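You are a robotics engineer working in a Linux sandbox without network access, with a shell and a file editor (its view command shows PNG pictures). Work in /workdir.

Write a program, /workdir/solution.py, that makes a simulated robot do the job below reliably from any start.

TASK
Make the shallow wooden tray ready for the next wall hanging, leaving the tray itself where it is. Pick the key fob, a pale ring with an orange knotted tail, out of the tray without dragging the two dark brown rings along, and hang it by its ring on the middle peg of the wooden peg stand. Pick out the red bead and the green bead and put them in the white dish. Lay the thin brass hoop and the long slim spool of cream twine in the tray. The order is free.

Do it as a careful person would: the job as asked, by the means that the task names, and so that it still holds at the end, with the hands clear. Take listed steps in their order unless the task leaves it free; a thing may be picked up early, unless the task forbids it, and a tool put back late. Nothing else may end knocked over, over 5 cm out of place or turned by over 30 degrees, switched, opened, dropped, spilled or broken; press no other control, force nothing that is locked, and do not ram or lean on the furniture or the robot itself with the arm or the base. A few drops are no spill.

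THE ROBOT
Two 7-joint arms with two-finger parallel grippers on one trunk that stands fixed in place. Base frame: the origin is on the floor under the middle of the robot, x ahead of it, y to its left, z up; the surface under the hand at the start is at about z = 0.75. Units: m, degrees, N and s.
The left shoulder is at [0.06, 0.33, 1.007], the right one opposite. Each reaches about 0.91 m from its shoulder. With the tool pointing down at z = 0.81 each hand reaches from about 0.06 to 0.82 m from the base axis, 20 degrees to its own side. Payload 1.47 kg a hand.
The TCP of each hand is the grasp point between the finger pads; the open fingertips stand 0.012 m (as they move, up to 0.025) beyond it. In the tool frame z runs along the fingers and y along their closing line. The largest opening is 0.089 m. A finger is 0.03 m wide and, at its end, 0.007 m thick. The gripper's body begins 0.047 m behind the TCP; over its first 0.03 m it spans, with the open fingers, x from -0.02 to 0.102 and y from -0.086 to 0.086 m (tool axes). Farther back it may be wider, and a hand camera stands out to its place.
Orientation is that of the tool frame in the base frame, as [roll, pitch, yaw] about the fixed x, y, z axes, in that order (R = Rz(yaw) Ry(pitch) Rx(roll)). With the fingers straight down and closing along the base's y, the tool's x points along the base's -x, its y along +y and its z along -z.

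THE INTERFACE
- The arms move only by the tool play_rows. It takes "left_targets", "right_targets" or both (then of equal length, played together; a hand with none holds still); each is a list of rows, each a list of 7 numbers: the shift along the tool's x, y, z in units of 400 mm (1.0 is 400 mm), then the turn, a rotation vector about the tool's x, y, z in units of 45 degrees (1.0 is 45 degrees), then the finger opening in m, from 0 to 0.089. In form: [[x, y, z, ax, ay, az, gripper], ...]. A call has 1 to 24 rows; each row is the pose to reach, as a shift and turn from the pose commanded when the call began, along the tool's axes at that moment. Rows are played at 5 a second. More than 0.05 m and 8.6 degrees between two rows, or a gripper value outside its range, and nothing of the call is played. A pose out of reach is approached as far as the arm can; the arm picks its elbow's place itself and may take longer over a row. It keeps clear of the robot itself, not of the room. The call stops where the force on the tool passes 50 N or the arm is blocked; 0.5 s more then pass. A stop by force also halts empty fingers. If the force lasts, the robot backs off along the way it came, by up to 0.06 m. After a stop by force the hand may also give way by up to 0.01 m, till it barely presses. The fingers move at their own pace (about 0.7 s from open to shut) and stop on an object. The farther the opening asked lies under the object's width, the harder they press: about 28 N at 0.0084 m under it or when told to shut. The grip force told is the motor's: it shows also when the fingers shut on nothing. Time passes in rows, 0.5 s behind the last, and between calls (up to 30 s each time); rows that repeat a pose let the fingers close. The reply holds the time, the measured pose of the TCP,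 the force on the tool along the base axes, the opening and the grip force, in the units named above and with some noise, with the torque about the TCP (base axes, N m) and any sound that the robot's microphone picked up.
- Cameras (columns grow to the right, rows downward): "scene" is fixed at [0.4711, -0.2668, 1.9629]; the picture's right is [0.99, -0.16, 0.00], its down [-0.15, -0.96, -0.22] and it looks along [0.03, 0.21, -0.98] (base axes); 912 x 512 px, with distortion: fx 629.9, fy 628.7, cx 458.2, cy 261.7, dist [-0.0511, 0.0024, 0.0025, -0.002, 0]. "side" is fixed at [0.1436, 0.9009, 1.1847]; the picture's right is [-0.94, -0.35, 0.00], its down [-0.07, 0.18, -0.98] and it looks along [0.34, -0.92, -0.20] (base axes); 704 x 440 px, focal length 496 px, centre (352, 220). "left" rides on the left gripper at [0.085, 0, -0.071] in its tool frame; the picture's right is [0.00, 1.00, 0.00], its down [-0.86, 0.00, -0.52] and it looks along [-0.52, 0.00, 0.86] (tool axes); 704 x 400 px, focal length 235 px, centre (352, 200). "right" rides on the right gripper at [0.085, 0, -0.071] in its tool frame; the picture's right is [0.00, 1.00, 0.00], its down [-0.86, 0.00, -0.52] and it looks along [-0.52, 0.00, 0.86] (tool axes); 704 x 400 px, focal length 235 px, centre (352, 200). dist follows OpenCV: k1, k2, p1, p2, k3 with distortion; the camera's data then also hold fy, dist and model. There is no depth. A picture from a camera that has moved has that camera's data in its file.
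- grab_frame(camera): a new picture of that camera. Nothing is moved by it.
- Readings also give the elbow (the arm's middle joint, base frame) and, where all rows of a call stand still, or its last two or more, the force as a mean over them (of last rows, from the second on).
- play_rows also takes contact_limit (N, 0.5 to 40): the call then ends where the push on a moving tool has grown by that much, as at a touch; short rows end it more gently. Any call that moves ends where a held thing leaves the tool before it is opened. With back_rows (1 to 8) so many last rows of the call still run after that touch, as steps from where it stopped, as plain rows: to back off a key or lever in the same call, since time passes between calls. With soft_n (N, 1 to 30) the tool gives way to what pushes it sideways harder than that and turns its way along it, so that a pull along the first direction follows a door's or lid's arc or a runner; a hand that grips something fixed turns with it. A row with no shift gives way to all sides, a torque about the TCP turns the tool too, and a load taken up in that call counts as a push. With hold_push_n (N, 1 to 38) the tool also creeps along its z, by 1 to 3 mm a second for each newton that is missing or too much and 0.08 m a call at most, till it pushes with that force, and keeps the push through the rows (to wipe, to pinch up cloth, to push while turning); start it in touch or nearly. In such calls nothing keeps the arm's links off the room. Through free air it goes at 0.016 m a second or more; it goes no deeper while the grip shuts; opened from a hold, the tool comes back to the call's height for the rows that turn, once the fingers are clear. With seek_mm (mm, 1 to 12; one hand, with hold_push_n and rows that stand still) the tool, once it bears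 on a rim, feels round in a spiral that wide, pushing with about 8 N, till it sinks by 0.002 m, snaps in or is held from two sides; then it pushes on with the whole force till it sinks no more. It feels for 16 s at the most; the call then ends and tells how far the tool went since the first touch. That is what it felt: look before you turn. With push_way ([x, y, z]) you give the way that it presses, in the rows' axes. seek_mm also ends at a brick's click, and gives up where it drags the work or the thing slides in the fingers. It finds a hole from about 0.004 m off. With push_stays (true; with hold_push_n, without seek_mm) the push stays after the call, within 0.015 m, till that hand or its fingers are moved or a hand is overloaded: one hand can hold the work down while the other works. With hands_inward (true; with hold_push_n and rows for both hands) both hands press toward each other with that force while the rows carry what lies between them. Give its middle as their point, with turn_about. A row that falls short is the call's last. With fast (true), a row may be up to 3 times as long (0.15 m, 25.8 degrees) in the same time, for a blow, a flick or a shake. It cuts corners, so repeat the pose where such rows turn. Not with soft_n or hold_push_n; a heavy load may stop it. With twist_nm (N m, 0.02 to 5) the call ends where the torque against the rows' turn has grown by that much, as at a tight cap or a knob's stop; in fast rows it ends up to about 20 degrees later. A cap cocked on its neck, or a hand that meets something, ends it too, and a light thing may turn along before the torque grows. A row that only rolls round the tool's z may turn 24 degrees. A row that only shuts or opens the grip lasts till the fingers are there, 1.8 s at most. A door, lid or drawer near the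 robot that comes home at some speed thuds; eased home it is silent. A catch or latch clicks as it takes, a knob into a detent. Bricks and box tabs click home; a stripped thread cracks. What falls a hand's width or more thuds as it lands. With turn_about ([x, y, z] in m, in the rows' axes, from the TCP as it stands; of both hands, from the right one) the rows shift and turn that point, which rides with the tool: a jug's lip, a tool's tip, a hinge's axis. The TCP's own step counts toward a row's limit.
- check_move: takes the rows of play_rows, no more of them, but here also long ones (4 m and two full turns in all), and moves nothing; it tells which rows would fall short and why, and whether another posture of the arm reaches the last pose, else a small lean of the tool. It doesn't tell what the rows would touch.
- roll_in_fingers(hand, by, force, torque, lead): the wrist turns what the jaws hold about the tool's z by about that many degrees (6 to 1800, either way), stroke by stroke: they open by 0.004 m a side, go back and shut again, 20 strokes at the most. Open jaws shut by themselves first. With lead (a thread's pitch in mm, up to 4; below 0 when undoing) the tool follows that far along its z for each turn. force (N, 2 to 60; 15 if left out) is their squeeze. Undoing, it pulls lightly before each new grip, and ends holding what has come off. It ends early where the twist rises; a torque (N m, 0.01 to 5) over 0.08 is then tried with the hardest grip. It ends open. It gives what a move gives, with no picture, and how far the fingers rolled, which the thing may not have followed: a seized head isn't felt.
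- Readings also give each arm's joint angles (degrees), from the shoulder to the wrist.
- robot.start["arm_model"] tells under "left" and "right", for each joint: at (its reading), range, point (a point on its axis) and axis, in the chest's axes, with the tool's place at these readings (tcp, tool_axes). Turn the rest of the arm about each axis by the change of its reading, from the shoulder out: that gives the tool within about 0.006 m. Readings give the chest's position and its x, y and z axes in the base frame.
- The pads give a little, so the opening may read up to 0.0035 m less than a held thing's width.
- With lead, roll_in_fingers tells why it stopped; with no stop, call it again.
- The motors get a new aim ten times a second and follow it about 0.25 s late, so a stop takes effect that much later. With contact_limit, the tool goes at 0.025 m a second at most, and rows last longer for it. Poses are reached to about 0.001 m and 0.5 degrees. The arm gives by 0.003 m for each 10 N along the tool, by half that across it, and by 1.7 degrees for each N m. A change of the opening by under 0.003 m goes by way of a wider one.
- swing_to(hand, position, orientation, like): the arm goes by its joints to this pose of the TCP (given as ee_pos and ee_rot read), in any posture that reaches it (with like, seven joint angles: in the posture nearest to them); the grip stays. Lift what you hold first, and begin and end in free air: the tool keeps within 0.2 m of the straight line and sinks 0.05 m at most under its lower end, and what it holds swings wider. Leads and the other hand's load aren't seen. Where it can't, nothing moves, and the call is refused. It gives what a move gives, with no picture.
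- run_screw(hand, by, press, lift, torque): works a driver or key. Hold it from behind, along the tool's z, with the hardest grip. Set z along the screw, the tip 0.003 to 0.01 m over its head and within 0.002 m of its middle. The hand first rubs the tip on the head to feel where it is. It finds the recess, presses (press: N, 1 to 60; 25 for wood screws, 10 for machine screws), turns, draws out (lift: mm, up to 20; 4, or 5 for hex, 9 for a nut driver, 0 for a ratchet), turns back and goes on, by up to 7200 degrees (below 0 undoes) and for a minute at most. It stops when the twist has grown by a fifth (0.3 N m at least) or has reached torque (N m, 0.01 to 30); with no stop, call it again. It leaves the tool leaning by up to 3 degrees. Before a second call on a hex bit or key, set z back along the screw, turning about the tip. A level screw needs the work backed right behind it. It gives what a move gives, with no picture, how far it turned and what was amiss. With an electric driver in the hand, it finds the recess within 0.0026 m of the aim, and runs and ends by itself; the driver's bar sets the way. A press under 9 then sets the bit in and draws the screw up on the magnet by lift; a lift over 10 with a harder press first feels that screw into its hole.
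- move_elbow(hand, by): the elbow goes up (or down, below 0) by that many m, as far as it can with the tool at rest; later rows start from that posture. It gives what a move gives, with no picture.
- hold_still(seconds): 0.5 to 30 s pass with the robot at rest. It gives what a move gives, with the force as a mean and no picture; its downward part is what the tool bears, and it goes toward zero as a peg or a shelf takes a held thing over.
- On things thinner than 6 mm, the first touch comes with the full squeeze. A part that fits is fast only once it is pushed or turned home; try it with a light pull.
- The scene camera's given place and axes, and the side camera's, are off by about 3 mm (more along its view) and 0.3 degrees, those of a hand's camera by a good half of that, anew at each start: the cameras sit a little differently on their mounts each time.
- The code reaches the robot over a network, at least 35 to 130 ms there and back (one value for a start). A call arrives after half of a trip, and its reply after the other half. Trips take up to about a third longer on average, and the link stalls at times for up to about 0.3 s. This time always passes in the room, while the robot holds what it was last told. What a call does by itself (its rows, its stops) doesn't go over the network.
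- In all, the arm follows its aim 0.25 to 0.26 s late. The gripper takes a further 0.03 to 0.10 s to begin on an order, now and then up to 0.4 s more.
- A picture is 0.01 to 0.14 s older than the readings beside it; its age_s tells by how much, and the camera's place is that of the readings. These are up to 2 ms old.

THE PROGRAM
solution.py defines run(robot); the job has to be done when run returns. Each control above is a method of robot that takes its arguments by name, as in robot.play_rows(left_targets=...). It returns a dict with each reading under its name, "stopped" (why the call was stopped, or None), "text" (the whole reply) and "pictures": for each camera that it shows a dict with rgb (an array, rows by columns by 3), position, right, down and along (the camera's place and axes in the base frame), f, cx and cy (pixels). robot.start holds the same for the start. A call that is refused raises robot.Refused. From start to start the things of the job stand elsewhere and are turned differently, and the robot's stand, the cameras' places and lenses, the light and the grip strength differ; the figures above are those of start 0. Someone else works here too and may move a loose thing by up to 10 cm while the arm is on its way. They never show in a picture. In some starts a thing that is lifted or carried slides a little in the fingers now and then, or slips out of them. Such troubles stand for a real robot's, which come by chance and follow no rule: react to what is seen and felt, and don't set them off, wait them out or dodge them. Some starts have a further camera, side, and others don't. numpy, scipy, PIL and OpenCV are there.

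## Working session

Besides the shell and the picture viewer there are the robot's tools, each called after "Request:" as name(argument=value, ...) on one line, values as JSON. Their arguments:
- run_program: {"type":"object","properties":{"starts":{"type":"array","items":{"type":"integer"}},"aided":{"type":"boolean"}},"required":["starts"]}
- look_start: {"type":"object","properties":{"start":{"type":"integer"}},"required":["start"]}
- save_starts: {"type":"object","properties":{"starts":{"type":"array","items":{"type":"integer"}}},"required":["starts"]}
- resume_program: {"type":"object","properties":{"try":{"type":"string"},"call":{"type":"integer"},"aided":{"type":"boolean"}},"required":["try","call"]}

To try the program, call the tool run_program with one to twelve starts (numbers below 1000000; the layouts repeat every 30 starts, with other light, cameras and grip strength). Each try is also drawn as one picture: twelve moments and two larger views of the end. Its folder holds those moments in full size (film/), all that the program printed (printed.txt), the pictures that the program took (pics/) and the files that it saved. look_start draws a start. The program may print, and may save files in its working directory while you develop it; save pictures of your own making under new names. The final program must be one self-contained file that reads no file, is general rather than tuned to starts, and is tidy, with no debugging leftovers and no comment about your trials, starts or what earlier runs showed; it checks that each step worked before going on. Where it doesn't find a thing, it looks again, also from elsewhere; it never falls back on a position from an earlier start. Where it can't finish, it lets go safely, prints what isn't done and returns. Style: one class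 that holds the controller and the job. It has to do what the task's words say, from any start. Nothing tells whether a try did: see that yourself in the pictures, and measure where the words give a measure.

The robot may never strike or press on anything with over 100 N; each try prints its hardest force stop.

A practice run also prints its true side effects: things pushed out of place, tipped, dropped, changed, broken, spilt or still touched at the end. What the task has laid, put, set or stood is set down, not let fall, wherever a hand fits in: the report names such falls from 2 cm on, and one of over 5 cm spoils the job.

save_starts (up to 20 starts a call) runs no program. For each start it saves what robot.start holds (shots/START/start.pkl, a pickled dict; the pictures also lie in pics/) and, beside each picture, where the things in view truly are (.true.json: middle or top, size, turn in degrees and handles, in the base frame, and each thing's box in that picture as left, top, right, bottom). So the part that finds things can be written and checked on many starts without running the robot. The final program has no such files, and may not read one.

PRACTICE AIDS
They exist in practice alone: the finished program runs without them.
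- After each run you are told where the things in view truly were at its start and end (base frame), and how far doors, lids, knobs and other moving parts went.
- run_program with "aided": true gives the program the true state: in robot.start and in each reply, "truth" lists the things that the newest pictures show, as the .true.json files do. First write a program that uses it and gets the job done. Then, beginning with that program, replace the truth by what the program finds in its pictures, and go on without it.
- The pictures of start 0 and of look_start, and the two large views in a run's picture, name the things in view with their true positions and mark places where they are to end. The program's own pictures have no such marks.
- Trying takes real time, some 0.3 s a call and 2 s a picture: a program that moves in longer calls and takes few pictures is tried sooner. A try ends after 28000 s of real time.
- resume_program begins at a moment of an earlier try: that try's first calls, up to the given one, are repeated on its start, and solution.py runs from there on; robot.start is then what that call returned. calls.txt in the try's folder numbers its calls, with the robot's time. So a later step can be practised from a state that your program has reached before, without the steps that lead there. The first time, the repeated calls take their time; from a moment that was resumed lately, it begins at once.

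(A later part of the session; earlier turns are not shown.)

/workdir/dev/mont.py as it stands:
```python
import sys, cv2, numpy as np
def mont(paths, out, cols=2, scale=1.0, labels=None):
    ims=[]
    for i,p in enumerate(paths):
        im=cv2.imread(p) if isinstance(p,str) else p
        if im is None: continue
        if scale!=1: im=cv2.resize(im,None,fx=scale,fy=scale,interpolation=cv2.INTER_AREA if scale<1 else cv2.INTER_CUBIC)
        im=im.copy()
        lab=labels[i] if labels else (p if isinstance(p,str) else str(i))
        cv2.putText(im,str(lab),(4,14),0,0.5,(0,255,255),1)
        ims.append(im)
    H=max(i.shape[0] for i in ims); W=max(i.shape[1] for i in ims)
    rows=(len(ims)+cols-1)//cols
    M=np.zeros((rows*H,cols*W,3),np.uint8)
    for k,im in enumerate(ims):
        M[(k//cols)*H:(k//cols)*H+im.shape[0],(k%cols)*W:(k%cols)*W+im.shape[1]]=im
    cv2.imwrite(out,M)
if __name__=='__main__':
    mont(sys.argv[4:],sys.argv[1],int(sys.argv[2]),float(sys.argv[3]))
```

View /workdir/dev/m1.png

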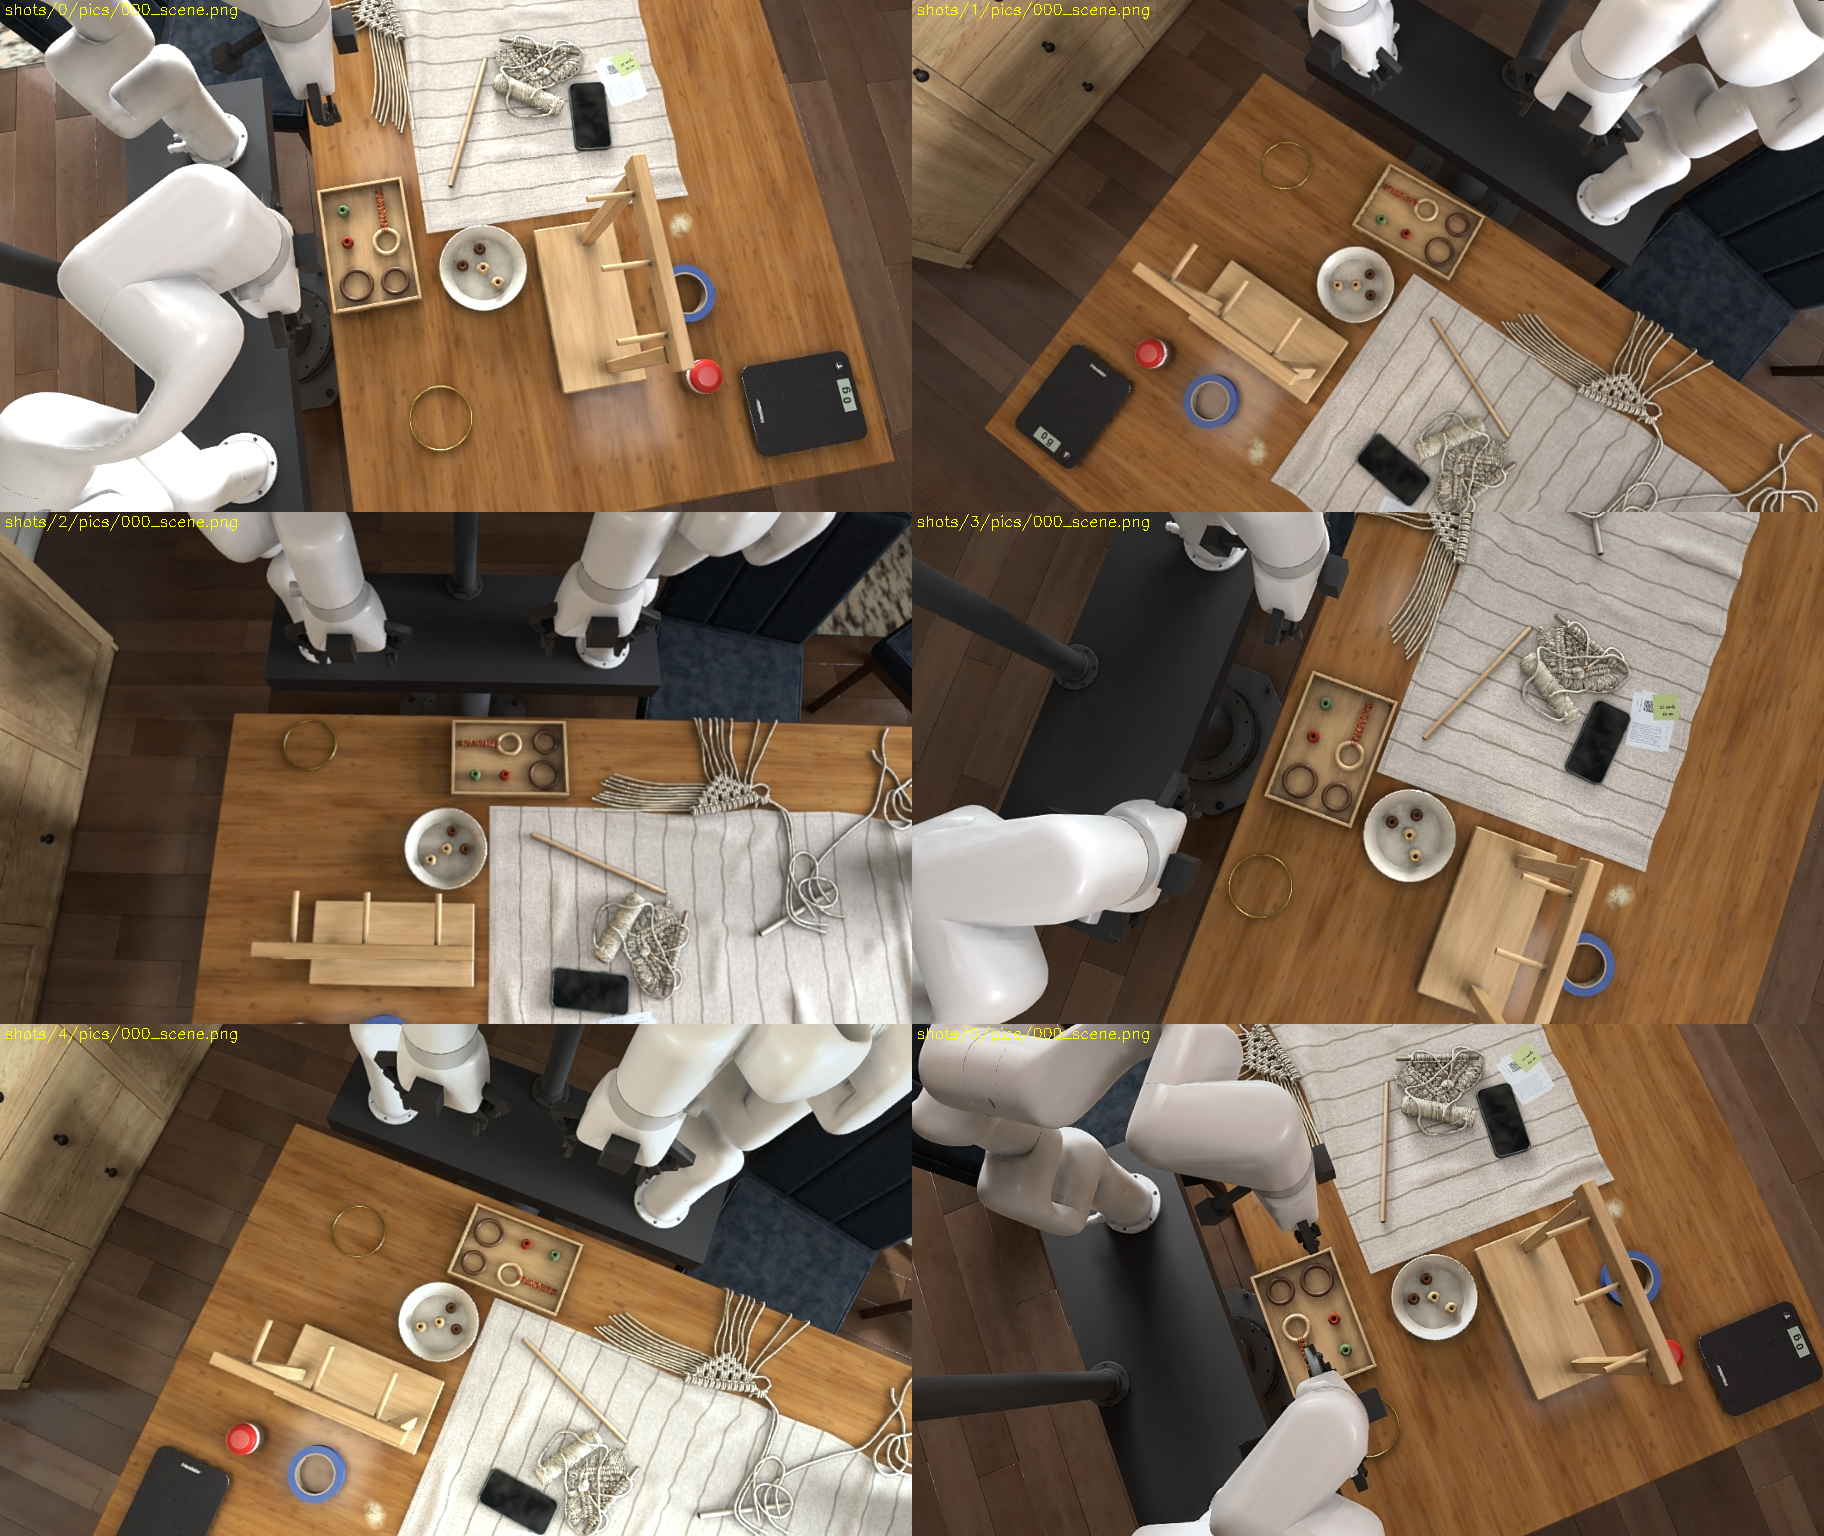

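```bash
cd /workdir; cat > dev/truth.py <<'E'
import json,glob,pickle
def truth(s):
    T={}
    for f in glob.glob(f'/workdir/shots/{s}/pics/*.true.json'):
        for t in json.load(open(f))['things']:
            T[(t['name'],tuple(t.get('centre',t.get('top'))))]=t
    return list(T.values())
def start(s): return pickle.load(open(f'/workdir/shots/{s}/start.pkl','rb'))
E
python3 - <<'E'
import sys; sys.path.insert(0,'/workdir/dev')
from truth import *
for s in range(40):
    T=truth(s)
    o=f'{s:2d} '
    for n in ['ring tray','knotted key fob','brass hoop','bead dish','middle peg','twine spool']:
        for t in T:
            if t['name']==n and ('centre' in t or n=='middle peg'): o+=f" | {n.split()[-1]} {t.get('centre',t.get('top'))} {t['yaw']:.0f}"
    print(o)
print(set(t['name'] for s in range(40) for t in truth(s)))
E
python3 dev/mont.py dev/m1.png 3 0.7 shots/{6,7,8,9,10,11,12,13,14,15,25,29}/pics/000_scene.png
```

```text
 0  | tray [0.347, 0.053, 0.763] 91 | fob [0.381, 0.094, 0.761] -179 | hoop [0.436, -0.297, 0.752] -6 | dish [0.56, -0.03, 0.767] 90 | peg [0.725, -0.13, 1.138] -90 | spool [0.714, 0.32, 0.77] -124
 1  | tray [0.36, 0.004, 0.763] -86 | fob [0.328, -0.038, 0.761] 4 | hoop [0.418, -0.328, 0.752] -94 | dish [0.56, -0.03, 0.767] 90 | peg [0.725, -0.13, 1.138] -90 | spool [0.714, 0.32, 0.77] -124
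 2  | tray [0.358, 0.103, 0.763] -90 | fob [0.323, 0.063, 0.761] 0 | hoop [0.329, -0.338, 0.752] -113 | dish [0.56, -0.03, 0.767] 90 | peg [0.725, -0.13, 1.138] -90 | spool [0.714, 0.32, 0.77] -124
 3  | tray [0.42, 0.02, 0.763] 90 | fob [0.455, 0.06, 0.761] -180 | hoop [0.385, -0.264, 0.752] -66 | dish [0.61, -0.08, 0.767] 90 | peg [0.775, -0.18, 1.138] -90 | spool [0.764, 0.27, 0.77] -124
 4  | tray [0.32, 0.07, 0.763] 90 | fob [0.355, 0.11, 0.761] 180 | hoop [0.389, -0.274, 0.752] 122 | dish [0.51, -0.03, 0.767] 90 | peg [0.675, -0.13, 1.138] -90 | spool [0.664, 0.32, 0.77] -124
 5  | tray [0.323, -0.037, 0.763] -91 | fob [0.288, -0.076, 0.761] -1 | hoop [0.349, -0.265, 0.752] -11 | dish [0.56, -0.08, 0.767] 90 | peg [0.725, -0.18, 1.138] -90 | spool [0.714, 0.27, 0.77] -124
 6  | tray [0.387, -0.005, 0.763] -77 | fob [0.361, -0.051, 0.761] 13 | hoop [0.439, -0.343, 0.752] -137 | dish [0.61, -0.13, 0.767] 90 | peg [0.775, -0.23, 1.138] -90 | spool [0.764, 0.22, 0.77] -124
 7  | tray [0.406, -0.002, 0.763] 81 | fob [0.447, 0.032, 0.761] 171 | hoop [0.407, -0.394, 0.752] 3 | dish [0.61, -0.13, 0.767] 90 | peg [0.775, -0.23, 1.138] -90 | spool [0.764, 0.22, 0.77] -124
 8  | tray [0.37, 0.02, 0.763] 90 | fob [0.405, 0.06, 0.761] 180 | hoop [0.324, -0.418, 0.752] -80 | dish [0.56, -0.08, 0.767] 90 | peg [0.725, -0.18, 1.138] -90 | spool [0.714, 0.27, 0.77] -124
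 9  | tray [0.411, 0.011, 0.763] 91 | fob [0.445, 0.052, 0.761] -179 | hoop [0.36, -0.245, 0.752] 179 | dish [0.61, -0.13, 0.767] 90 | peg [0.775, -0.23, 1.138] -90 | spool [0.764, 0.22, 0.77] -124
10  | tray [0.407, 0.091, 0.763] 84 | fob [0.446, 0.127, 0.761] 174 | hoop [0.374, -0.16, 0.752] -14 | dish [0.61, -0.03, 0.767] 90 | peg [0.775, -0.13, 1.138] -90 | spool [0.764, 0.32, 0.77] -124
11  | tray [0.37, -0.03, 0.763] 90 | fob [0.405, 0.01, 0.761] -180 | hoop [0.335, -0.252, 0.752] 148 | dish [0.56, -0.13, 0.767] 90 | peg [0.725, -0.23, 1.138] -90 | spool [0.714, 0.22, 0.77] -124
12  | tray [0.269, 0.064, 0.763] -94 | fob [0.232, 0.026, 0.761] -4 | hoop [0.405, -0.384, 0.752] -55 | dish [0.51, -0.08, 0.767] 90 | peg [0.675, -0.18, 1.138] -90 | spool [0.664, 0.27, 0.77] -124
13  | tray [0.293, 0.035, 0.763] 106 | fob [0.316, 0.083, 0.761] -164 | hoop [0.428, -0.392, 0.752] 112 | dish [0.51, -0.08, 0.767] 90 | peg [0.675, -0.18, 1.138] -90 | spool [0.664, 0.27, 0.77] -124
14  | tray [0.42, 0.02, 0.763] 90 | fob [0.455, 0.06, 0.761] -180 | hoop [0.372, -0.247, 0.752] -56 | dish [0.61, -0.08, 0.767] 90 | peg [0.775, -0.18, 1.138] -90 | spool [0.764, 0.27, 0.77] -124
15  | tray [0.42, 0.02, 0.763] 90 | fob [0.455, 0.06, 0.761] 180 | hoop [0.391, -0.305, 0.752] -134 | dish [0.61, -0.08, 0.767] 90 | peg [0.775, -0.18, 1.138] -90 | spool [0.764, 0.27, 0.77] -124
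16  | tray [0.287, 0.016, 0.763] 88 | fob [0.324, 0.055, 0.761] 178 | hoop [0.251, -0.314, 0.752] -2 | dish [0.51, -0.08, 0.767] 90 | peg [0.675, -0.18, 1.138] -90 | spool [0.664, 0.27, 0.77] -124
17  | tray [0.42, 0.02, 0.763] 90 | fob [0.455, 0.06, 0.761] -180 | hoop [0.431, -0.297, 0.752] 76 | dish [0.61, -0.08, 0.767] 90 | peg [0.775, -0.18, 1.138] -90 | spool [0.764, 0.27, 0.77] -124
18  | tray [0.277, -0.003, 0.763] -95 | fob [0.239, -0.04, 0.761] -5 | hoop [0.355, -0.35, 0.752] 97 | dish [0.51, -0.08, 0.767] 90 | peg [0.675, -0.18, 1.138] -90 | spool [0.664, 0.27, 0.77] -124
19  | tray [0.32, 0.02, 0.763] 90 | fob [0.355, 0.06, 0.761] 180 | hoop [0.331, -0.32, 0.752] -71 | dish [0.51, -0.08, 0.767] 90 | peg [0.675, -0.18, 1.138] -90 | spool [0.664, 0.27, 0.77] -124
20  | tray [0.32, 0.07, 0.763] 90 | fob [0.355, 0.11, 0.761] 180 | hoop [0.366, -0.322, 0.752] 29 | dish [0.51, -0.03, 0.767] 90 | peg [0.675, -0.13, 1.138] -90 | spool [0.664, 0.32, 0.77] -124
21  | tray [0.388, 0.09, 0.763] -94 | fob [0.35, 0.052, 0.761] -4 | hoop [0.457, -0.319, 0.752] -149 | dish [0.61, -0.08, 0.767] 90 | peg [0.775, -0.18, 1.138] -90 | spool [0.764, 0.27, 0.77] -124
22  | tray [0.39, -0.011, 0.763] 91 | fob [0.425, 0.029, 0.761] -179 | hoop [0.377, -0.309, 0.752] -44 | dish [0.61, -0.08, 0.767] 90 | peg [0.775, -0.18, 1.138] -90 | spool [0.764, 0.27, 0.77] -124
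23  | tray [0.329, 0.155, 0.763] 89 | fob [0.364, 0.195, 0.761] 179 | hoop [0.415, -0.222, 0.752] 102 | dish [0.56, -0.03, 0.767] 90 | peg [0.725, -0.13, 1.138] -90 | spool [0.714, 0.32, 0.77] -124
24  | tray [0.379, 0.049, 0.763] 84 | fob [0.418, 0.085, 0.761] 174 | hoop [0.56, -0.244, 0.752] 86 | dish [0.61, -0.08, 0.767] 90 | peg [0.775, -0.18, 1.138] -90 | spool [0.764, 0.27, 0.77] -124
25  | tray [0.35, 0.101, 0.763] -85 | fob [0.318, 0.058, 0.761] 5 | hoop [0.415, -0.345, 0.752] 140 | dish [0.56, -0.03, 0.767] 90 | peg [0.725, -0.13, 1.138] -90 | spool [0.714, 0.32, 0.77] -124
26  | tray [0.277, -0.035, 0.763] -82 | fob [0.248, -0.079, 0.761] 8 | hoop [0.319, -0.308, 0.752] 173 | dish [0.51, -0.08, 0.767] 90 | peg [0.675, -0.18, 1.138] -90 | spool [0.664, 0.27, 0.77] -124
27  | tray [0.342, 0.056, 0.763] -83 | fob [0.312, 0.012, 0.761] 7 | hoop [0.351, -0.279, 0.752] 99 | dish [0.56, -0.08, 0.767] 90 | peg [0.725, -0.18, 1.138] -90 | spool [0.714, 0.27, 0.77] -124
28  | tray [0.367, -0.048, 0.763] 92 | fob [0.401, -0.007, 0.761] -178 | hoop [0.371, -0.423, 0.752] -42 | dish [0.56, -0.08, 0.767] 90 | peg [0.725, -0.18, 1.138] -90 | spool [0.714, 0.27, 0.77] -124
29  | tray [0.42, 0.02, 0.763] 90 | fob [0.455, 0.06, 0.761] -180 | hoop [0.404, -0.43, 0.752] -89 | dish [0.61, -0.08, 0.767] 90 | peg [0.775, -0.18, 1.138] -90 | spool [0.764, 0.27, 0.77] -124
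30  | tray [0.347, 0.053, 0.763] 91 | fob [0.381, 0.094, 0.761] -179 | hoop [0.436, -0.297, 0.752] -6 | dish [0.56, -0.03, 0.767] 90 | peg [0.725, -0.13, 1.138] -90 | spool [0.714, 0.32, 0.77] -124
31  | tray [0.36, 0.004, 0.763] -86 | fob [0.328, -0.038, 0.761] 4 | hoop [0.418, -0.328, 0.752] -94 | dish [0.56, -0.03, 0.767] 90 | peg [0.725, -0.13, 1.138] -90 | spool [0.714, 0.32, 0.77] -124
32  | tray [0.358, 0.103, 0.763] -90 | fob [0.323, 0.063, 0.761] 0 | hoop [0.329, -0.338, 0.752] -113 | dish [0.56, -0.03, 0.767] 90 | peg [0.725, -0.13, 1.138] -90 | spool [0.714, 0.32, 0.77] -124
33  | tray [0.42, 0.02, 0.763] 90 | fob [0.455, 0.06, 0.761] 180 | hoop [0.385, -0.264, 0.752] -66 | dish [0.61, -0.08, 0.767] 90 | peg [0.775, -0.18, 1.138] -90 | spool [0.764, 0.27, 0.77] -124
34  | tray [0.32, 0.07, 0.763] 90 | fob [0.355, 0.11, 0.761] 180 | hoop [0.389, -0.274, 0.752] 122 | dish [0.51, -0.03, 0.767] 90 | peg [0.675, -0.13, 1.138] -90 | spool [0.664, 0.32, 0.77] -124
35  | tray [0.323, -0.037, 0.763] -91 | fob [0.288, -0.076, 0.761] -1 | hoop [0.349, -0.265, 0.752] -11 | dish [0.56, -0.08, 0.767] 90 | peg [0.725, -0.18, 1.138] -90 | spool [0.714, 0.27, 0.77] -124
36  | tray [0.387, -0.005, 0.763] -77 | fob [0.361, -0.051, 0.761] 13 | hoop [0.439, -0.343, 0.752] -137 | dish [0.61, -0.13, 0.767] 90 | peg [0.775, -0.23, 1.138] -90 | spool [0.764, 0.22, 0.77] -124
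37  | tray [0.406, -0.002, 0.763] 81 | fob [0.447, 0.032, 0.761] 171 | hoop [0.407, -0.394, 0.752] 3 | dish [0.61, -0.13, 0.767] 90 | peg [0.775, -0.23, 1.138] -90 | spool [0.764, 0.22, 0.77] -124
38  | tray [0.37, 0.02, 0.763] 90 | fob [0.405, 0.06, 0.761] -180 | hoop [0.324, -0.418, 0.752] -80 | dish [0.56, -0.08, 0.767] 90 | peg [0.725, -0.18, 1.138] -90 | spool [0.714, 0.27, 0.77] -124
39  | tray [0.411, 0.011, 0.763] 91 | fob [0.445, 0.052, 0.761] -179 | hoop [0.36, -0.245, 0.752] 179 | dish [0.61, -0.13, 0.767] 90 | peg [0.775, -0.23, 1.138] -90 | spool [0.764, 0.22, 0.77] -124
{'knotted key fob', 'bead dish', 'ring tray', 'large wooden ring', 'twine spool', 'brass hoop', 'wooden bead', 'middle peg', 'small wooden ring'}
```

View /workdir/dev/m1.png

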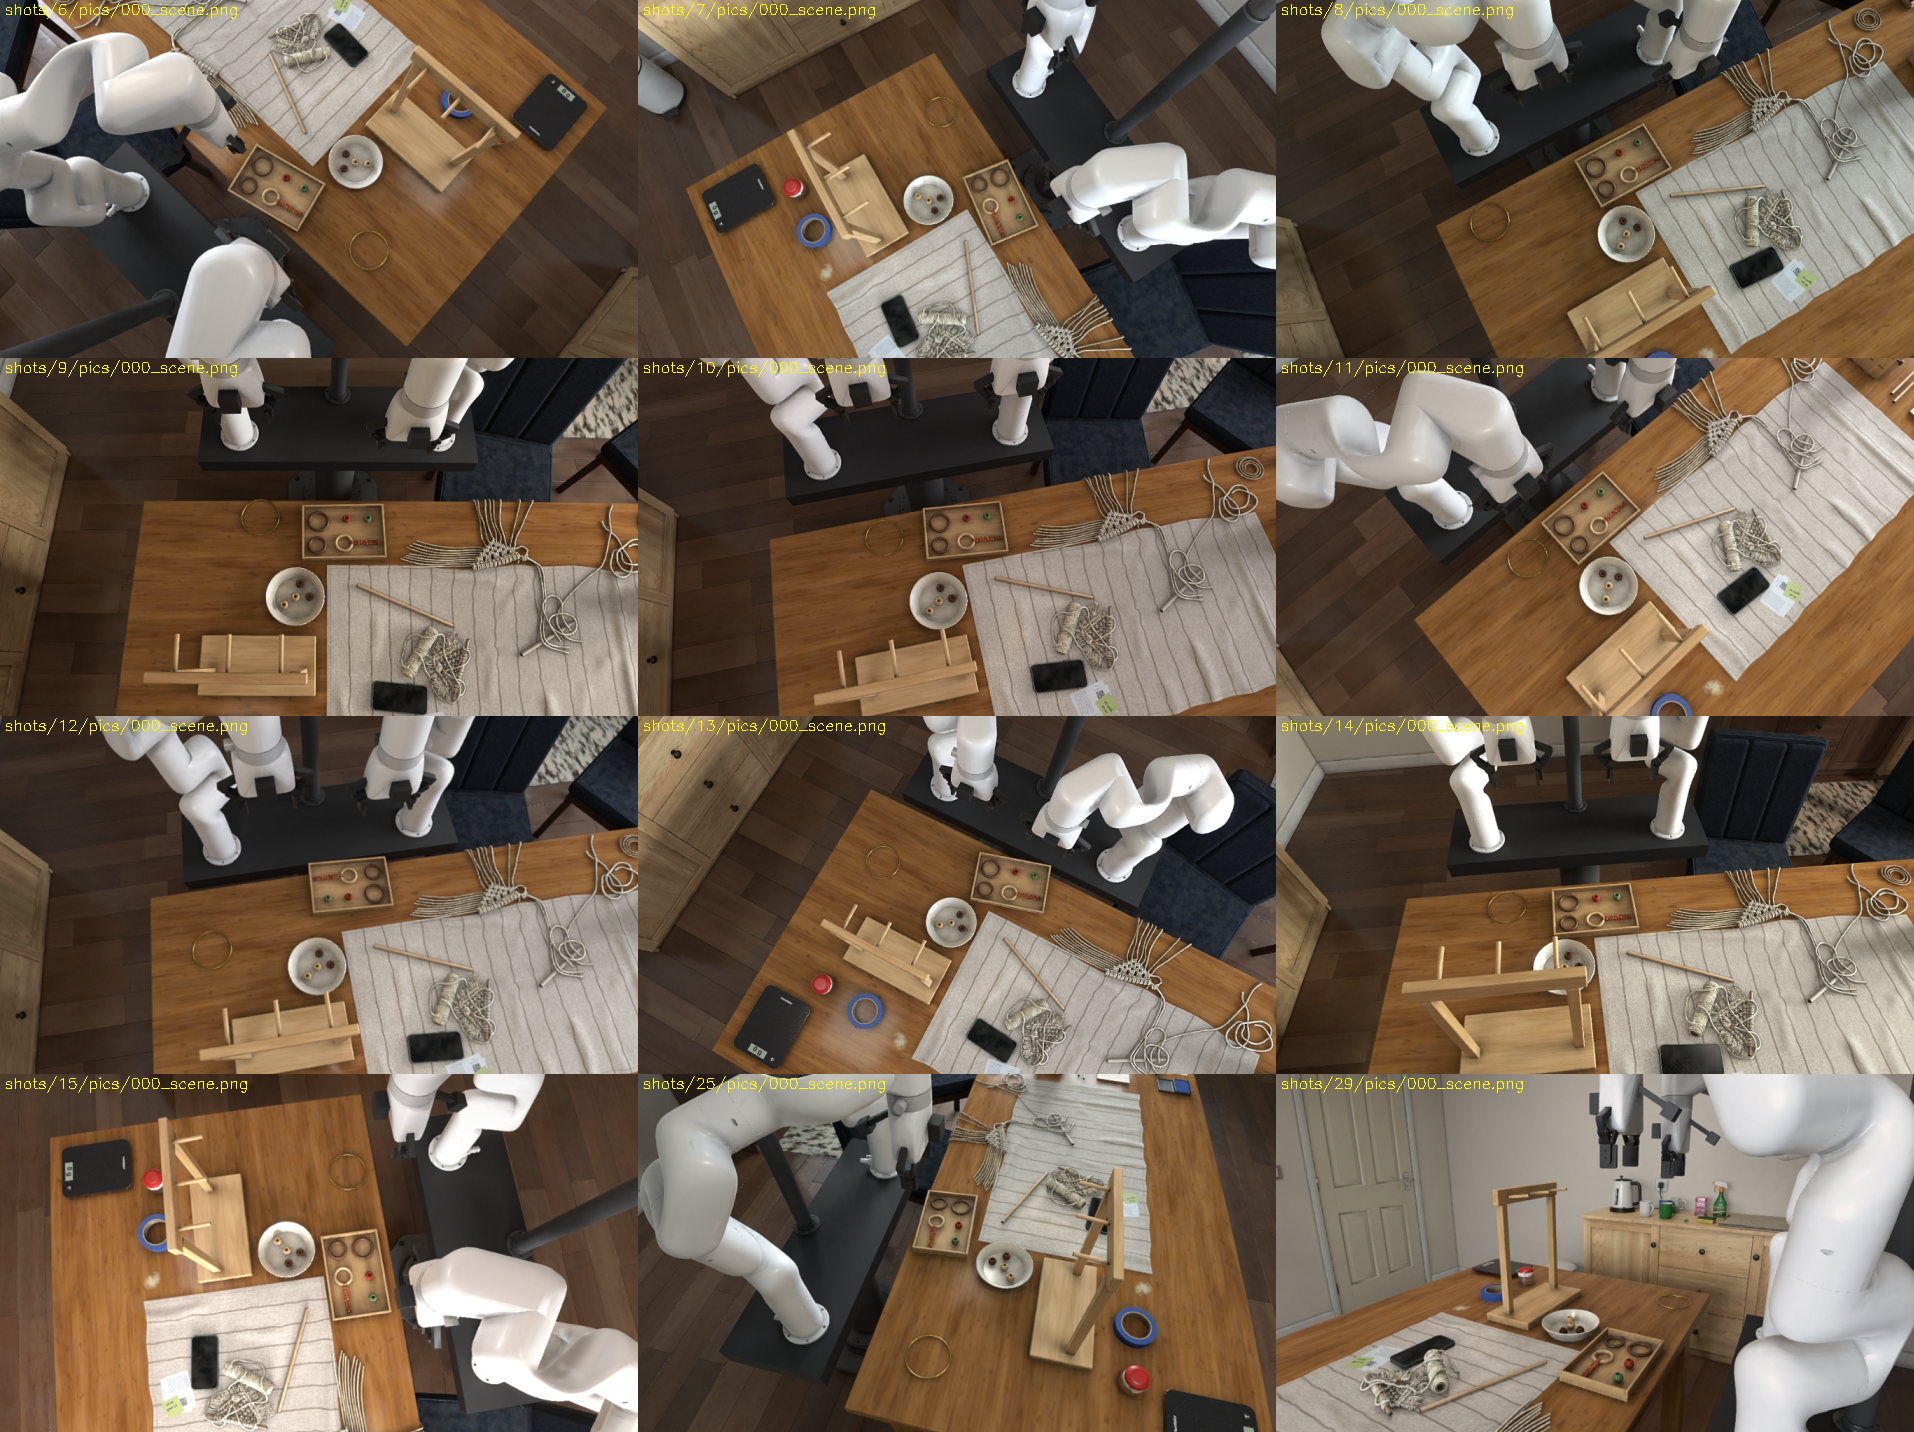

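```bash
cd /workdir; cat > dev/base.py <<'E'
import math, pickle, time
import numpy as np
import cv2
from scipy.spatial.transform import Rotation as Rot

def frame(heading, tilt=0.0):
    return (Rot.from_euler('z', heading, degrees=True) * Rot.from_euler('y', -tilt, degrees=True)).as_matrix() @ np.diag([1., -1., -1.])

class Base:
    def __init__(self, robot):
        self.robot = robot
        self.last = robot.start
        self.aim = {'left': [-180., 0.], 'right': [180., 0.]}
        self.grip = {'left': 0.089, 'right': 0.089}
        self.n = 0
    def pose(self, h):
        return np.array(self.last[h + '_ee_pos']), Rot.from_euler('xyz', self.last[h + '_ee_rot'], degrees=True).as_matrix()
    def move(self, h, pos=None, heading=None, tilt=None, grip=None, step=0.04, hold=0, **kw):
        p0, R0 = self.pose(h)
        a0 = np.array(self.aim[h])
        a1 = np.array([a0[0] if heading is None else heading, a0[1] if tilt is None else tilt])
        p1 = p0 if pos is None else np.array(pos, float)
        if grip is not None: self.grip[h] = grip
        n = max(1, math.ceil(np.linalg.norm(p1 - p0) / step), math.ceil(np.linalg.norm(a1 - a0) / 7.5))
        way = [(p0 + (p1 - p0) * k / n, frame(*(a0 + (a1 - a0) * k / n))) for k in range(1, n + 1)]
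        way += [way[-1]] * hold
        self.aim[h] = list(a1)
        for i in range(0, len(way), 22):
            p, R = self.pose(h)
            rows = [[*(R.T @ (q - p) / 0.4), *(Rot.from_matrix(R.T @ Q).as_rotvec(degrees=True) / 45), self.grip[h]] for q, Q in way[i:i + 22]]
            t=time.time()
            self.last = self.robot.play_rows(**{h + '_targets': [[float(v) for v in r] for r in rows]}, **kw)
            if self.last['stopped']: break
        p, R = self.pose(h)
        print(f"t={self.last['t']:.1f} {h} to {np.round(p1,4)} {a1} err {np.round((p-p1)*1000,1)} rot {np.degrees(np.linalg.norm(Rot.from_matrix(R.T@frame(*a1)).as_rotvec())):.1f} w {self.last[h+'_width']} F {self.last[h+'_force']} j {self.last[h+'_joint angles']} stop {self.last['stopped']} pics {list(self.last.get('pictures',{}))} {time.time()-t:.1f}s")
        return self.last
    def look(self, cam, tag=''):
        r = self.robot.grab_frame(camera=cam)
        self.n += 1
        pic = r['pictures'][cam]
        pickle.dump(dict(pic=pic, truth=r.get('truth'), r={k:v for k,v in r.items() if k not in('pictures',cam)}), open(f'v{self.n:02d}_{cam}_{tag}.pkl', 'wb'))
        cv2.imwrite(f'v{self.n:02d}_{cam}_{tag}.png', pic['rgb'][..., ::-1])
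        return r
    def true(self, name, r=None):
        return [t for t in (r or self.robot.start)['truth'] if t['name'] == name]
E
cat dev/base.py > solution.py; cat >> solution.py <<'E'

def run(robot):
    b = Base(robot)
    print(robot.start['truth'])
    tray = np.array([t for t in b.true('ring tray') if 'centre' in t][0]['centre'])
    dish = np.array(b.true('bead dish')[0]['centre'])
    hoop = np.array(b.true('brass hoop')[0]['centre'])
    spool = np.array(b.true('twine spool')[0]['centre'])
    peg = np.array(b.true('middle peg')[0]['top'])
    b.move('left', [0.42, 0.36, 1.15], 0)
    print(b.last['text']); print(b.last.keys())
    r=b.look('left', 'high'); print(r['text'], r.keys())
    b.move('right', [0.40, -0.2, 1.15], 0)
    b.look('right', 'high')
    b.move('left', [spool[0]-0.06, spool[1], 0.98], 0)
    b.look('left', 'spool')
    b.move('left', [spool[0], spool[1], 0.87], -34)
    b.look('left', 'spool')
    b.move('left', [spool[0], spool[1], 0.83], -34)
    b.look('left', 'spool')
    b.move('left', [spool[0]-0.04, spool[1]-0.06, 0.85], 56)
    b.look('left', 'spool')
    b.move('left', [0.42, 0.42, 1.1], 0)
    b.move('right', [tray[0]-0.03, tray[1], 0.92], 0)
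    b.look('right', 'tray')
    b.move('right', [tray[0]+0.035, tray[1]+0.06, 0.82], -90)
    b.look('right', 'fob')
    b.move('right', [dish[0]-0.04, dish[1], 0.88], 0)
    b.look('right', 'dish')
    b.move('right', [hoop[0]-0.04, hoop[1], 0.88], 0)
    b.look('right', 'hoop')
    b.move('right', [peg[0]-0.25, peg[1], 1.1], 0, 0)
    b.move('right', [peg[0]-0.2, peg[1], 1.1], 0, 90)
    b.look('right', 'peg')
    b.move('right', [peg[0]-0.08, peg[1], 1.1], 0, 90)
    b.look('right', 'peg')
    b.move('right', [peg[0]-0.08, peg[1]-0.07, 1.1], 30, 90)
    b.look('right', 'peg')
    b.move('right', [peg[0]-0.12, peg[1], 1.2], 0, 70)
    b.look('right', 'peg')
    b.look('side', 'peg')
E
```

```text
(no output)
```

Request:
run_program(starts=[0], aided=true)

```text
start 0: the program ran to its end; ended at 48 s after 33 calls; force stops 0; side effects: none; picture: runs/003_start0/film.png
truly, at the start (base frame, m): knotted key fob middle [0.381, 0.094, 0.761], turned -179.0 degrees; middle peg top [0.725, -0.13, 1.138], turned -90.0 degrees; wooden bead middle [0.307, 0.062, 0.767], turned 91.0 degrees; bead dish middle [0.56, -0.03, 0.767], turned 90.0 degrees; wooden bead middle [0.306, 0.127, 0.767], turned 91.0 degrees; brass hoop middle [0.436, -0.297, 0.752], turned -6.0 degrees; ring tray top [0.347, 0.053, 0.755], turned 91.0 degrees; twine spool middle [0.714, 0.32, 0.77], turned -124.0 degrees; ring tray middle [0.347, 0.053, 0.763], turned 91.0 degrees; small wooden ring middle [0.389, -0.026, 0.761], turned 91.0 degrees; large wooden ring middle [0.313, -0.023, 0.761], turned 91.0 degrees
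truly, at the end (base frame, m): knotted key fob middle [0.381, 0.094, 0.761], turned -179.0 degrees; middle peg top [0.725, -0.13, 1.138], turned -90.0 degrees; wooden bead middle [0.307, 0.062, 0.767], turned 91.0 degrees; bead dish middle [0.56, -0.03, 0.767], turned 90.0 degrees; wooden bead middle [0.306, 0.127, 0.767], turned 91.0 degrees; brass hoop middle [0.436, -0.297, 0.752], turned -6.0 degrees; ring tray top [0.347, 0.053, 0.755], turned 91.0 degrees; twine spool middle [0.714, 0.32, 0.77], turned -124.0 degrees; ring tray middle [0.347, 0.053, 0.763], turned 91.0 degrees; small wooden ring middle [0.389, -0.026, 0.761], turned 91.0 degrees; large wooden ring middle [0.313, -0.023, 0.761], turned 91.0 degrees; working cord middle [0.42, 0.421, 0.752]; working cord middle [0.427, 0.413, 0.752]; working cord middle [0.412, 0.429, 0.752]; working cord middle [0.436, 0.414, 0.752]; working cord middle [0.403, 0.438, 0.752]
truly, parts that move: phone side button slides from 0 (shut) to 1 (open) mm: -0 at the start, -0 to -0 on the way, -0 at the end
 0.3 w 0.089 F [0.3, -0.1, 0.5] j [4.9, -20.6, 12.2, 106.8, 4.2, 93.1, 16.7] stop None pics [] 1.1s
t=15.2 left to [0.654 0.32  0.98 ] [0. 0.] err [0.9 0.5 0.5] rot 0.1 w 0.0889 F [-0.2, -0.6, -0.3] j [12.9, 25.1, -15.5, 82.3, 6.8, 73.7, -3.1] stop None pics [] 1.7s
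t=17.0 left to [0.714 0.32  0.87 ] [-34.   0.] err [-1.   0.6  0. ] rot 0.1 w 0.0889 F [-0.6, -0.8, 0.2] j [6.2, 41.9, -8.1, 73.2, 5.8, 65.4, -36.1] stop None pics [] 1.1s
t=18.9 left to [0.714 0.32  0.83 ] [-34.   0.] err [ 0.5  0.5 -0.9] rot 0.2 w 0.0889 F [-0.2, 0.4, 0.4] j [6.1, 44.9, -7.6, 75.1, 6.0, 60.6, -36.3] stop None pics [] 1.7s
t=22.0 left to [0.674 0.26  0.85 ] [56.  0.] err [ 0.1  1.2 -0.6] rot 0.4 w 0.0889 F [0.1, 0.3, -0.5] j [25.8, 37.8, -25.4, 87.4, 18.0, 58.6, 51.6] stop None pics [] 3.1s
t=24.7 left to [0.42 0.42 1.1 ] [0. 0.] err [0.5 0.4 0. ] rot 0.1 w 0.0889 F [-0.2, 0.9, -0.4] j [26.1, -24.7, -31.1, 115.0, -12.4, 86.5, -2.1] stop None pics [] 2.8s
t=27.8 right to [0.317 0.053 0.92 ] [0. 0.] err [ 0.1 -1.   1.2] rot 0.1 w 0.089 F [0.5, 0.6, -0.3] j [16.3, 1.7, 40.0, 123.3, -1.3, 55.5, 57.1] stop None pics [] 3.0s
t=31.7 right to [0.382 0.113 0.82 ] [-90.   0.] err [-1.2  1.7 -0.9] rot 0.2 w 0.089 F [0.1, 0.4, 0.4] j [34.2, 27.1, 22.0, 108.7, -13.8, 46.7, 153.5] stop None pics [] 4.1s
t=34.8 right to [ 0.52 -0.03  0.88] [0. 0.] err [0.3 0.3 0.9] rot 0.4 w 0.089 F [0.2, 0.2, -0.1] j [1.5, 24.0, 35.7, 105.3, -16.3, 55.8, 43.9] stop None pics [] 2.8s
t=37.1 right to [ 0.396 -0.297  0.88 ] [0. 0.] err [-0.3  0.8 -0.6] rot 0.4 w 0.089 F [0.6, 0.0, 0.4] j [-18.7, -20.2, 24.5, 151.0, 11.0, 48.0, -2.5] stop None pics [] 2.2s
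t=39.6 right to [ 0.475 -0.13   1.1  ] [0 0] err [-1.2  0.   0.1] rot 0.3 w 0.089 F [-1.0, 0.5, 0.1] j [-13.1, -4.1, 37.3, 98.6, 2.2, 84.8, 23.8] stop None pics [] 2.3s
t=42.6 right to [ 0.525 -0.13   1.1  ] [ 0 90] err [ 0.8 -0.9 -0.3] rot 0.4 w 0.089 F [0.3, -0.1, 0.1] j [-55.0, -60.9, 80.2, 155.8, 12.6, -36.1, 50.2] stop None pics [] 2.5s
t=44.0 right to [ 0.645 -0.13   1.1  ] [ 0 90] err [ 0.3  0.5 -0.2] rot 0.4 w 0.089 F [0.0, 0.2, -0.1] j [-83.5, -58.9, 92.5, 133.9, 9.9, -38.6, 51.6] stop None pics [] 1.4s
t=45.7 right to [ 0.645 -0.2    1.1  ] [30 90] err [0.2 0.7 1.3] rot 0.2 w 0.089 F [-0.7, -0.5, -0.3] j [-122.6, -43.7, 104.3, 125.1, -30.8, -82.1, 55.8] stop None pics [] 1.6s
t=47.7 right to [ 0.605 -0.13   1.2  ] [ 0 70] err [ 0.3 -0.4 -1.2] rot 0.4 w 0.089 F [-0.9, -0.3, -0.8] j [-27.7, -19.3, 41.7, 122.9, -57.1, 8.1, 73.0] stop None pics [] 1.8s
```

```bash
cd /workdir; ls runs/003_start0 runs/003_start0/*/; head -c 5000 runs/003_start0/printed.txt | tail -c 3500; cat runs/003_start0/calls.txt | head -10
```

```text
runs/003_start0:
calls.txt
film
film.png
pics
printed.txt
solution.py
v01_left_high.pkl
v01_left_high.png
v02_right_high.pkl
v02_right_high.png
v03_left_spool.pkl
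v03_left_spool.png
v04_left_spool.pkl
v04_left_spool.png
v05_left_spool.pkl
v05_left_spool.png
v06_left_spool.pkl
v06_left_spool.png
v07_right_tray.pkl
v07_right_tray.png
v08_right_fob.pkl
v08_right_fob.png
v09_right_dish.pkl
v09_right_dish.png
v10_right_hoop.pkl
v10_right_hoop.png
v11_right_peg.pkl
v11_right_peg.png
v12_right_peg.pkl
v12_right_peg.png
v13_right_peg.pkl
v13_right_peg.png
v14_right_peg.pkl
v14_right_peg.png
v15_side_peg.pkl
v15_side_peg.png

runs/003_start0/film/:
00_0s.png
01_5s.png
02_11s.png
03_11s.png
04_17s.png
05_22s.png
06_28s.png
07_35s.png
08_43s.png
09_43s.png
10_48s.png
11_48s.png

runs/003_start0/pics/:
000_left.json
000_left.png
000_right.json
000_right.png
000_scene.json
000_scene.png
000_side.json
000_side.png
004_left.json
004_left.png
008_right.json
008_right.png
010_left.json
010_left.png
013_left.json
013_left.png
015_left.json
015_left.png
017_left.json
017_left.png
022_right.json
022_right.png
024_right.json
024_right.png
027_right.json
027_right.png
029_right.json
029_right.png
033_right.json
033_right.png
035_right.json
035_right.png
037_right.json
037_right.png
040_right.json
040_right.png
041_side.json
041_side.png
36 1.15] [0. 0.] err [ 0.3 -1.  -1.2] rot 0.4 w 0.0889 F [-0.2, -0.2, 0.8] j [15.6, -21.5, -15.2, 107.5, -5.4, 93.1, 0.8] stop None pics [] 1.5s
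t: 6.0
left_ee_pos: [0.4203, 0.359, 1.1488]
left_ee_rot: [179.9, -0.3, -0.3]
left_force: [-0.2, -0.2, 0.8]
left_moment: [0.02, -0.05, 0.01]
left_width: 0.0889
left_grip_force: 0.1
left_joint angles: [15.6, -21.5, -15.2, 107.5, -5.4, 93.1, 0.8]
left_elbow: [0.0042, 0.361, 1.2994]
right_ee_pos: [0.3026, -0.1054, 1.2519]
right_ee_rot: [180.0, 0.0, -180.0]
right_force: [-0.1, -0.1, 0.0]
right_moment: [0.0, 0.0, -0.01]
right_width: 0.089
right_grip_force: 0.1
right_joint angles: [39.7, -17.2, 2.1, 86.0, 0.8, 111.3, -137.9]
right_elbow: [0.0316, -0.3541, 1.3026]
left joints allow a turn about the tool's z of: [240.0, -180.0]
chest position: [-0.0001, -0.0, 1.0069]
chest axes: [[1.0, 0.0, 0.0], [0.0, 1.0, 0.0], [0.0, 0.0, 1.0]]
dict_keys(['stopped', 'text', 't', 'left_ee_pos', 'left_ee_rot', 'left_force', 'left_moment', 'left_width', 'left_grip_force', 'left_joint angles', 'left_elbow', 'right_ee_pos', 'right_ee_rot', 'right_force', 'right_moment', 'right_width', 'right_grip_force', 'right_joint angles', 'right_elbow', "left joints allow a turn about the tool's z of", 'chest position', 'chest axes', 'truth', 'pictures'])
taken dict_keys(['stopped', 'text', 'taken', 'truth', 'pictures'])
t=12.1 right to [ 0.4  -0.2   1.15] [0. 0.] err [-0.6  0.3  0.2] rot 0.3 w 0.089 F [0.3, -0.1, 0.5] j [4.9, -20.6, 12.2, 106.8, 4.2, 93.1, 16.7] stop None pics [] 1.1s
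t=15.2 left to [0.654 0.32  0.98 ] [0. 0.] err [0.9 0.5 0.5] rot 0.1 w 0.0889 F [-0.2, -0.6, -0.3] j [12.9, 25.1, -15.5, 82.3, 6.8, 73.7, -3.1] stop None pics [] 1.7s
t=17.0 left to [0.714 0.32  0.87 ] [-34.   0.] err [-1.   0.6  0. ] rot 0.1 w 0.0889 F [-0.6, -0.8, 0.2] j [6.2, 41.9, -8.1, 73.2, 5.8, 65.4, -36.1] stop None pics [] 1.1s
t=18.9 left to [0.714 0.32  0.83 ] [-34.   0.] err [ 0.5  0.5 -0.9] rot 0.2 w 0.0889 F [-0.2, 0.4, 0.4] j [6.1, 44.9, -7.6, 75.1, 6.0, 60.6, -36.3] stop None pics [] 1.7s
t=22.0 left to [0.674 0.26  0.85 ] [56.  0.] err [ 0.1  1.2 -0.6] rot 0.4 w 0.0889 F [0.1, 0.3, -0.5] j [25.8, 37.8, -25.4, 87.4, 18.0, 58.6, 51.6] stop None pics [] 3.1s
t=24.7 left to [0.42 0.42 1.1 ] [0. 0.] err [0.5 0.4 0. ] rot 0.1 w 0.0889 F [-0.2, 0.9, -0.4] j [26.1, -24.7, -31.1, 115.0, -12.4, 86.5, -2.1] stop None pics [] 2.8s
t=27.8 right to [0.317 0.053 0.92 ] [0. 0.] err [ 0.1 -1.   1.2] rot 0.1 w 0.089 F [0.5, 0.6, -0.3] j [16.3, 1.7, 40.0, 123.3, -1.3, 55.5, 57.1] stop None pics [] 3.0s
t=31.7 right to [0.382 0.113 0.82 ] [-90.   0.] err [-1.2  1.7 -0.9] rot 0.2 w 0.089 F [0.1, 0.4, 0.4] j [34.2, 27.1, 22.0, 108.7, -13.8, 46.7, 153.5] stop None pics [] 4.1s
t=34.8 right to [ 0.52 -0.03  0.88] [0. 0.] err [0.3 0.3 0.9] rot 0.4 w 0.089 F [0.2, 0.2, -0.1] j [1.5, 24.0, 35.7, 105.3, -16.3, 55.8, 43.9] stop None pics [] 2.8s
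t=37.1 right to [ 0.396 -0.297  0.88 ] [0. 0.] err [-0.3  0.8 -0.6] rot 0.4 w 0.089 F [0.6, 0.0, 0.4] j [-18.7, -20.2, 24.5, 151.0, 11.0, 48.0, -2.5] stop None pics [] 2.2s
t=39.6 right to [ 0.475 -0.13   1.1  ] [0 0] err [-1.2  0.   0.1] rot 0.3 w 0.089 F [-1.0, 0.5, 0.1] j [-13.1, -4.1, 37.3, 98.6, 2.2, 84.8, 23.8] stop None pics [] 2.3s
t=42.6 right to [ 0.525 -0.13   1.1  ] [ 0 90] err [ 0.8 -0.9 -0.3] rot 0.4 w 0.089 F [0.3, -0.1, 0.1] j [-55.0, -60.9, 80.2, 155.8, 12.6, -36.1, 50.2] stop None pics [] 2.5s
t=44.0 right to [ 0.645 -0.13   1.1  ] [ 0 90] err [ 0.3  0.5 -0.2] rot 0.4 w 0.089 F [0.0, 0.2, -0.1] j [-83.5, -51 5.0 s play_rows
2 6.0 s play_rows
3 6.1 s grab_frame
4 11.1 s play_rows
5 12.1 s play_rows
6 12.2 s grab_frame
7 15.2 s play_rows
8 15.2 s grab_frame
9 17.0 s play_rows
10 17.0 s grab_frame
```

View /workdir/runs/003_start0/film.png

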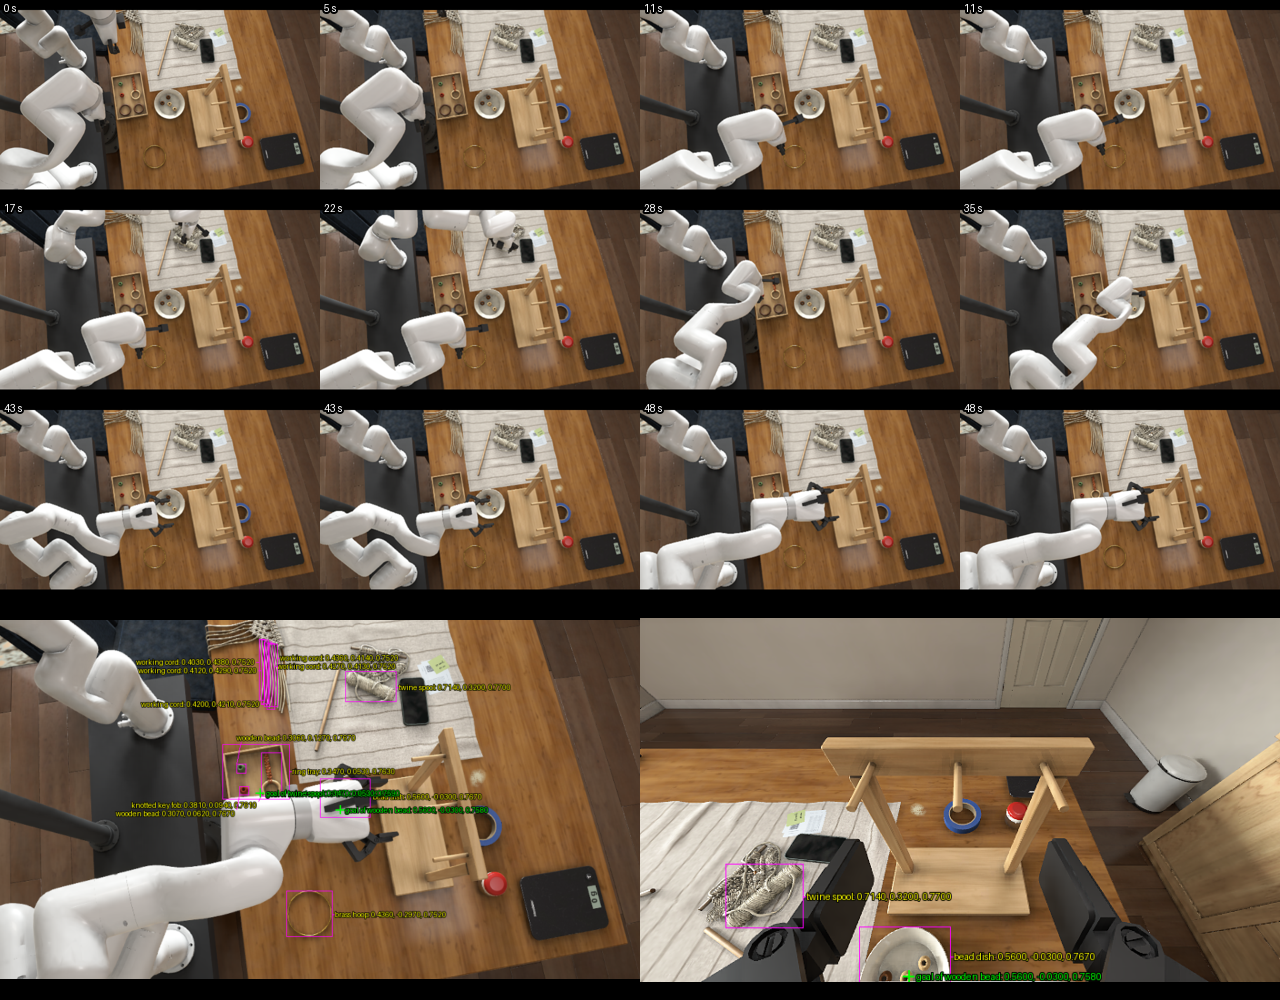

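```bash
cd /workdir; python3 dev/mont.py dev/m1.png 2 1.3 runs/003_start0/v0[1-6]*.png; python3 dev/mont.py dev/m2.png 2 1.3 runs/003_start0/v0[7-9]*.png runs/003_start0/v1[0-4]*.png
```

```text
(no output)
```

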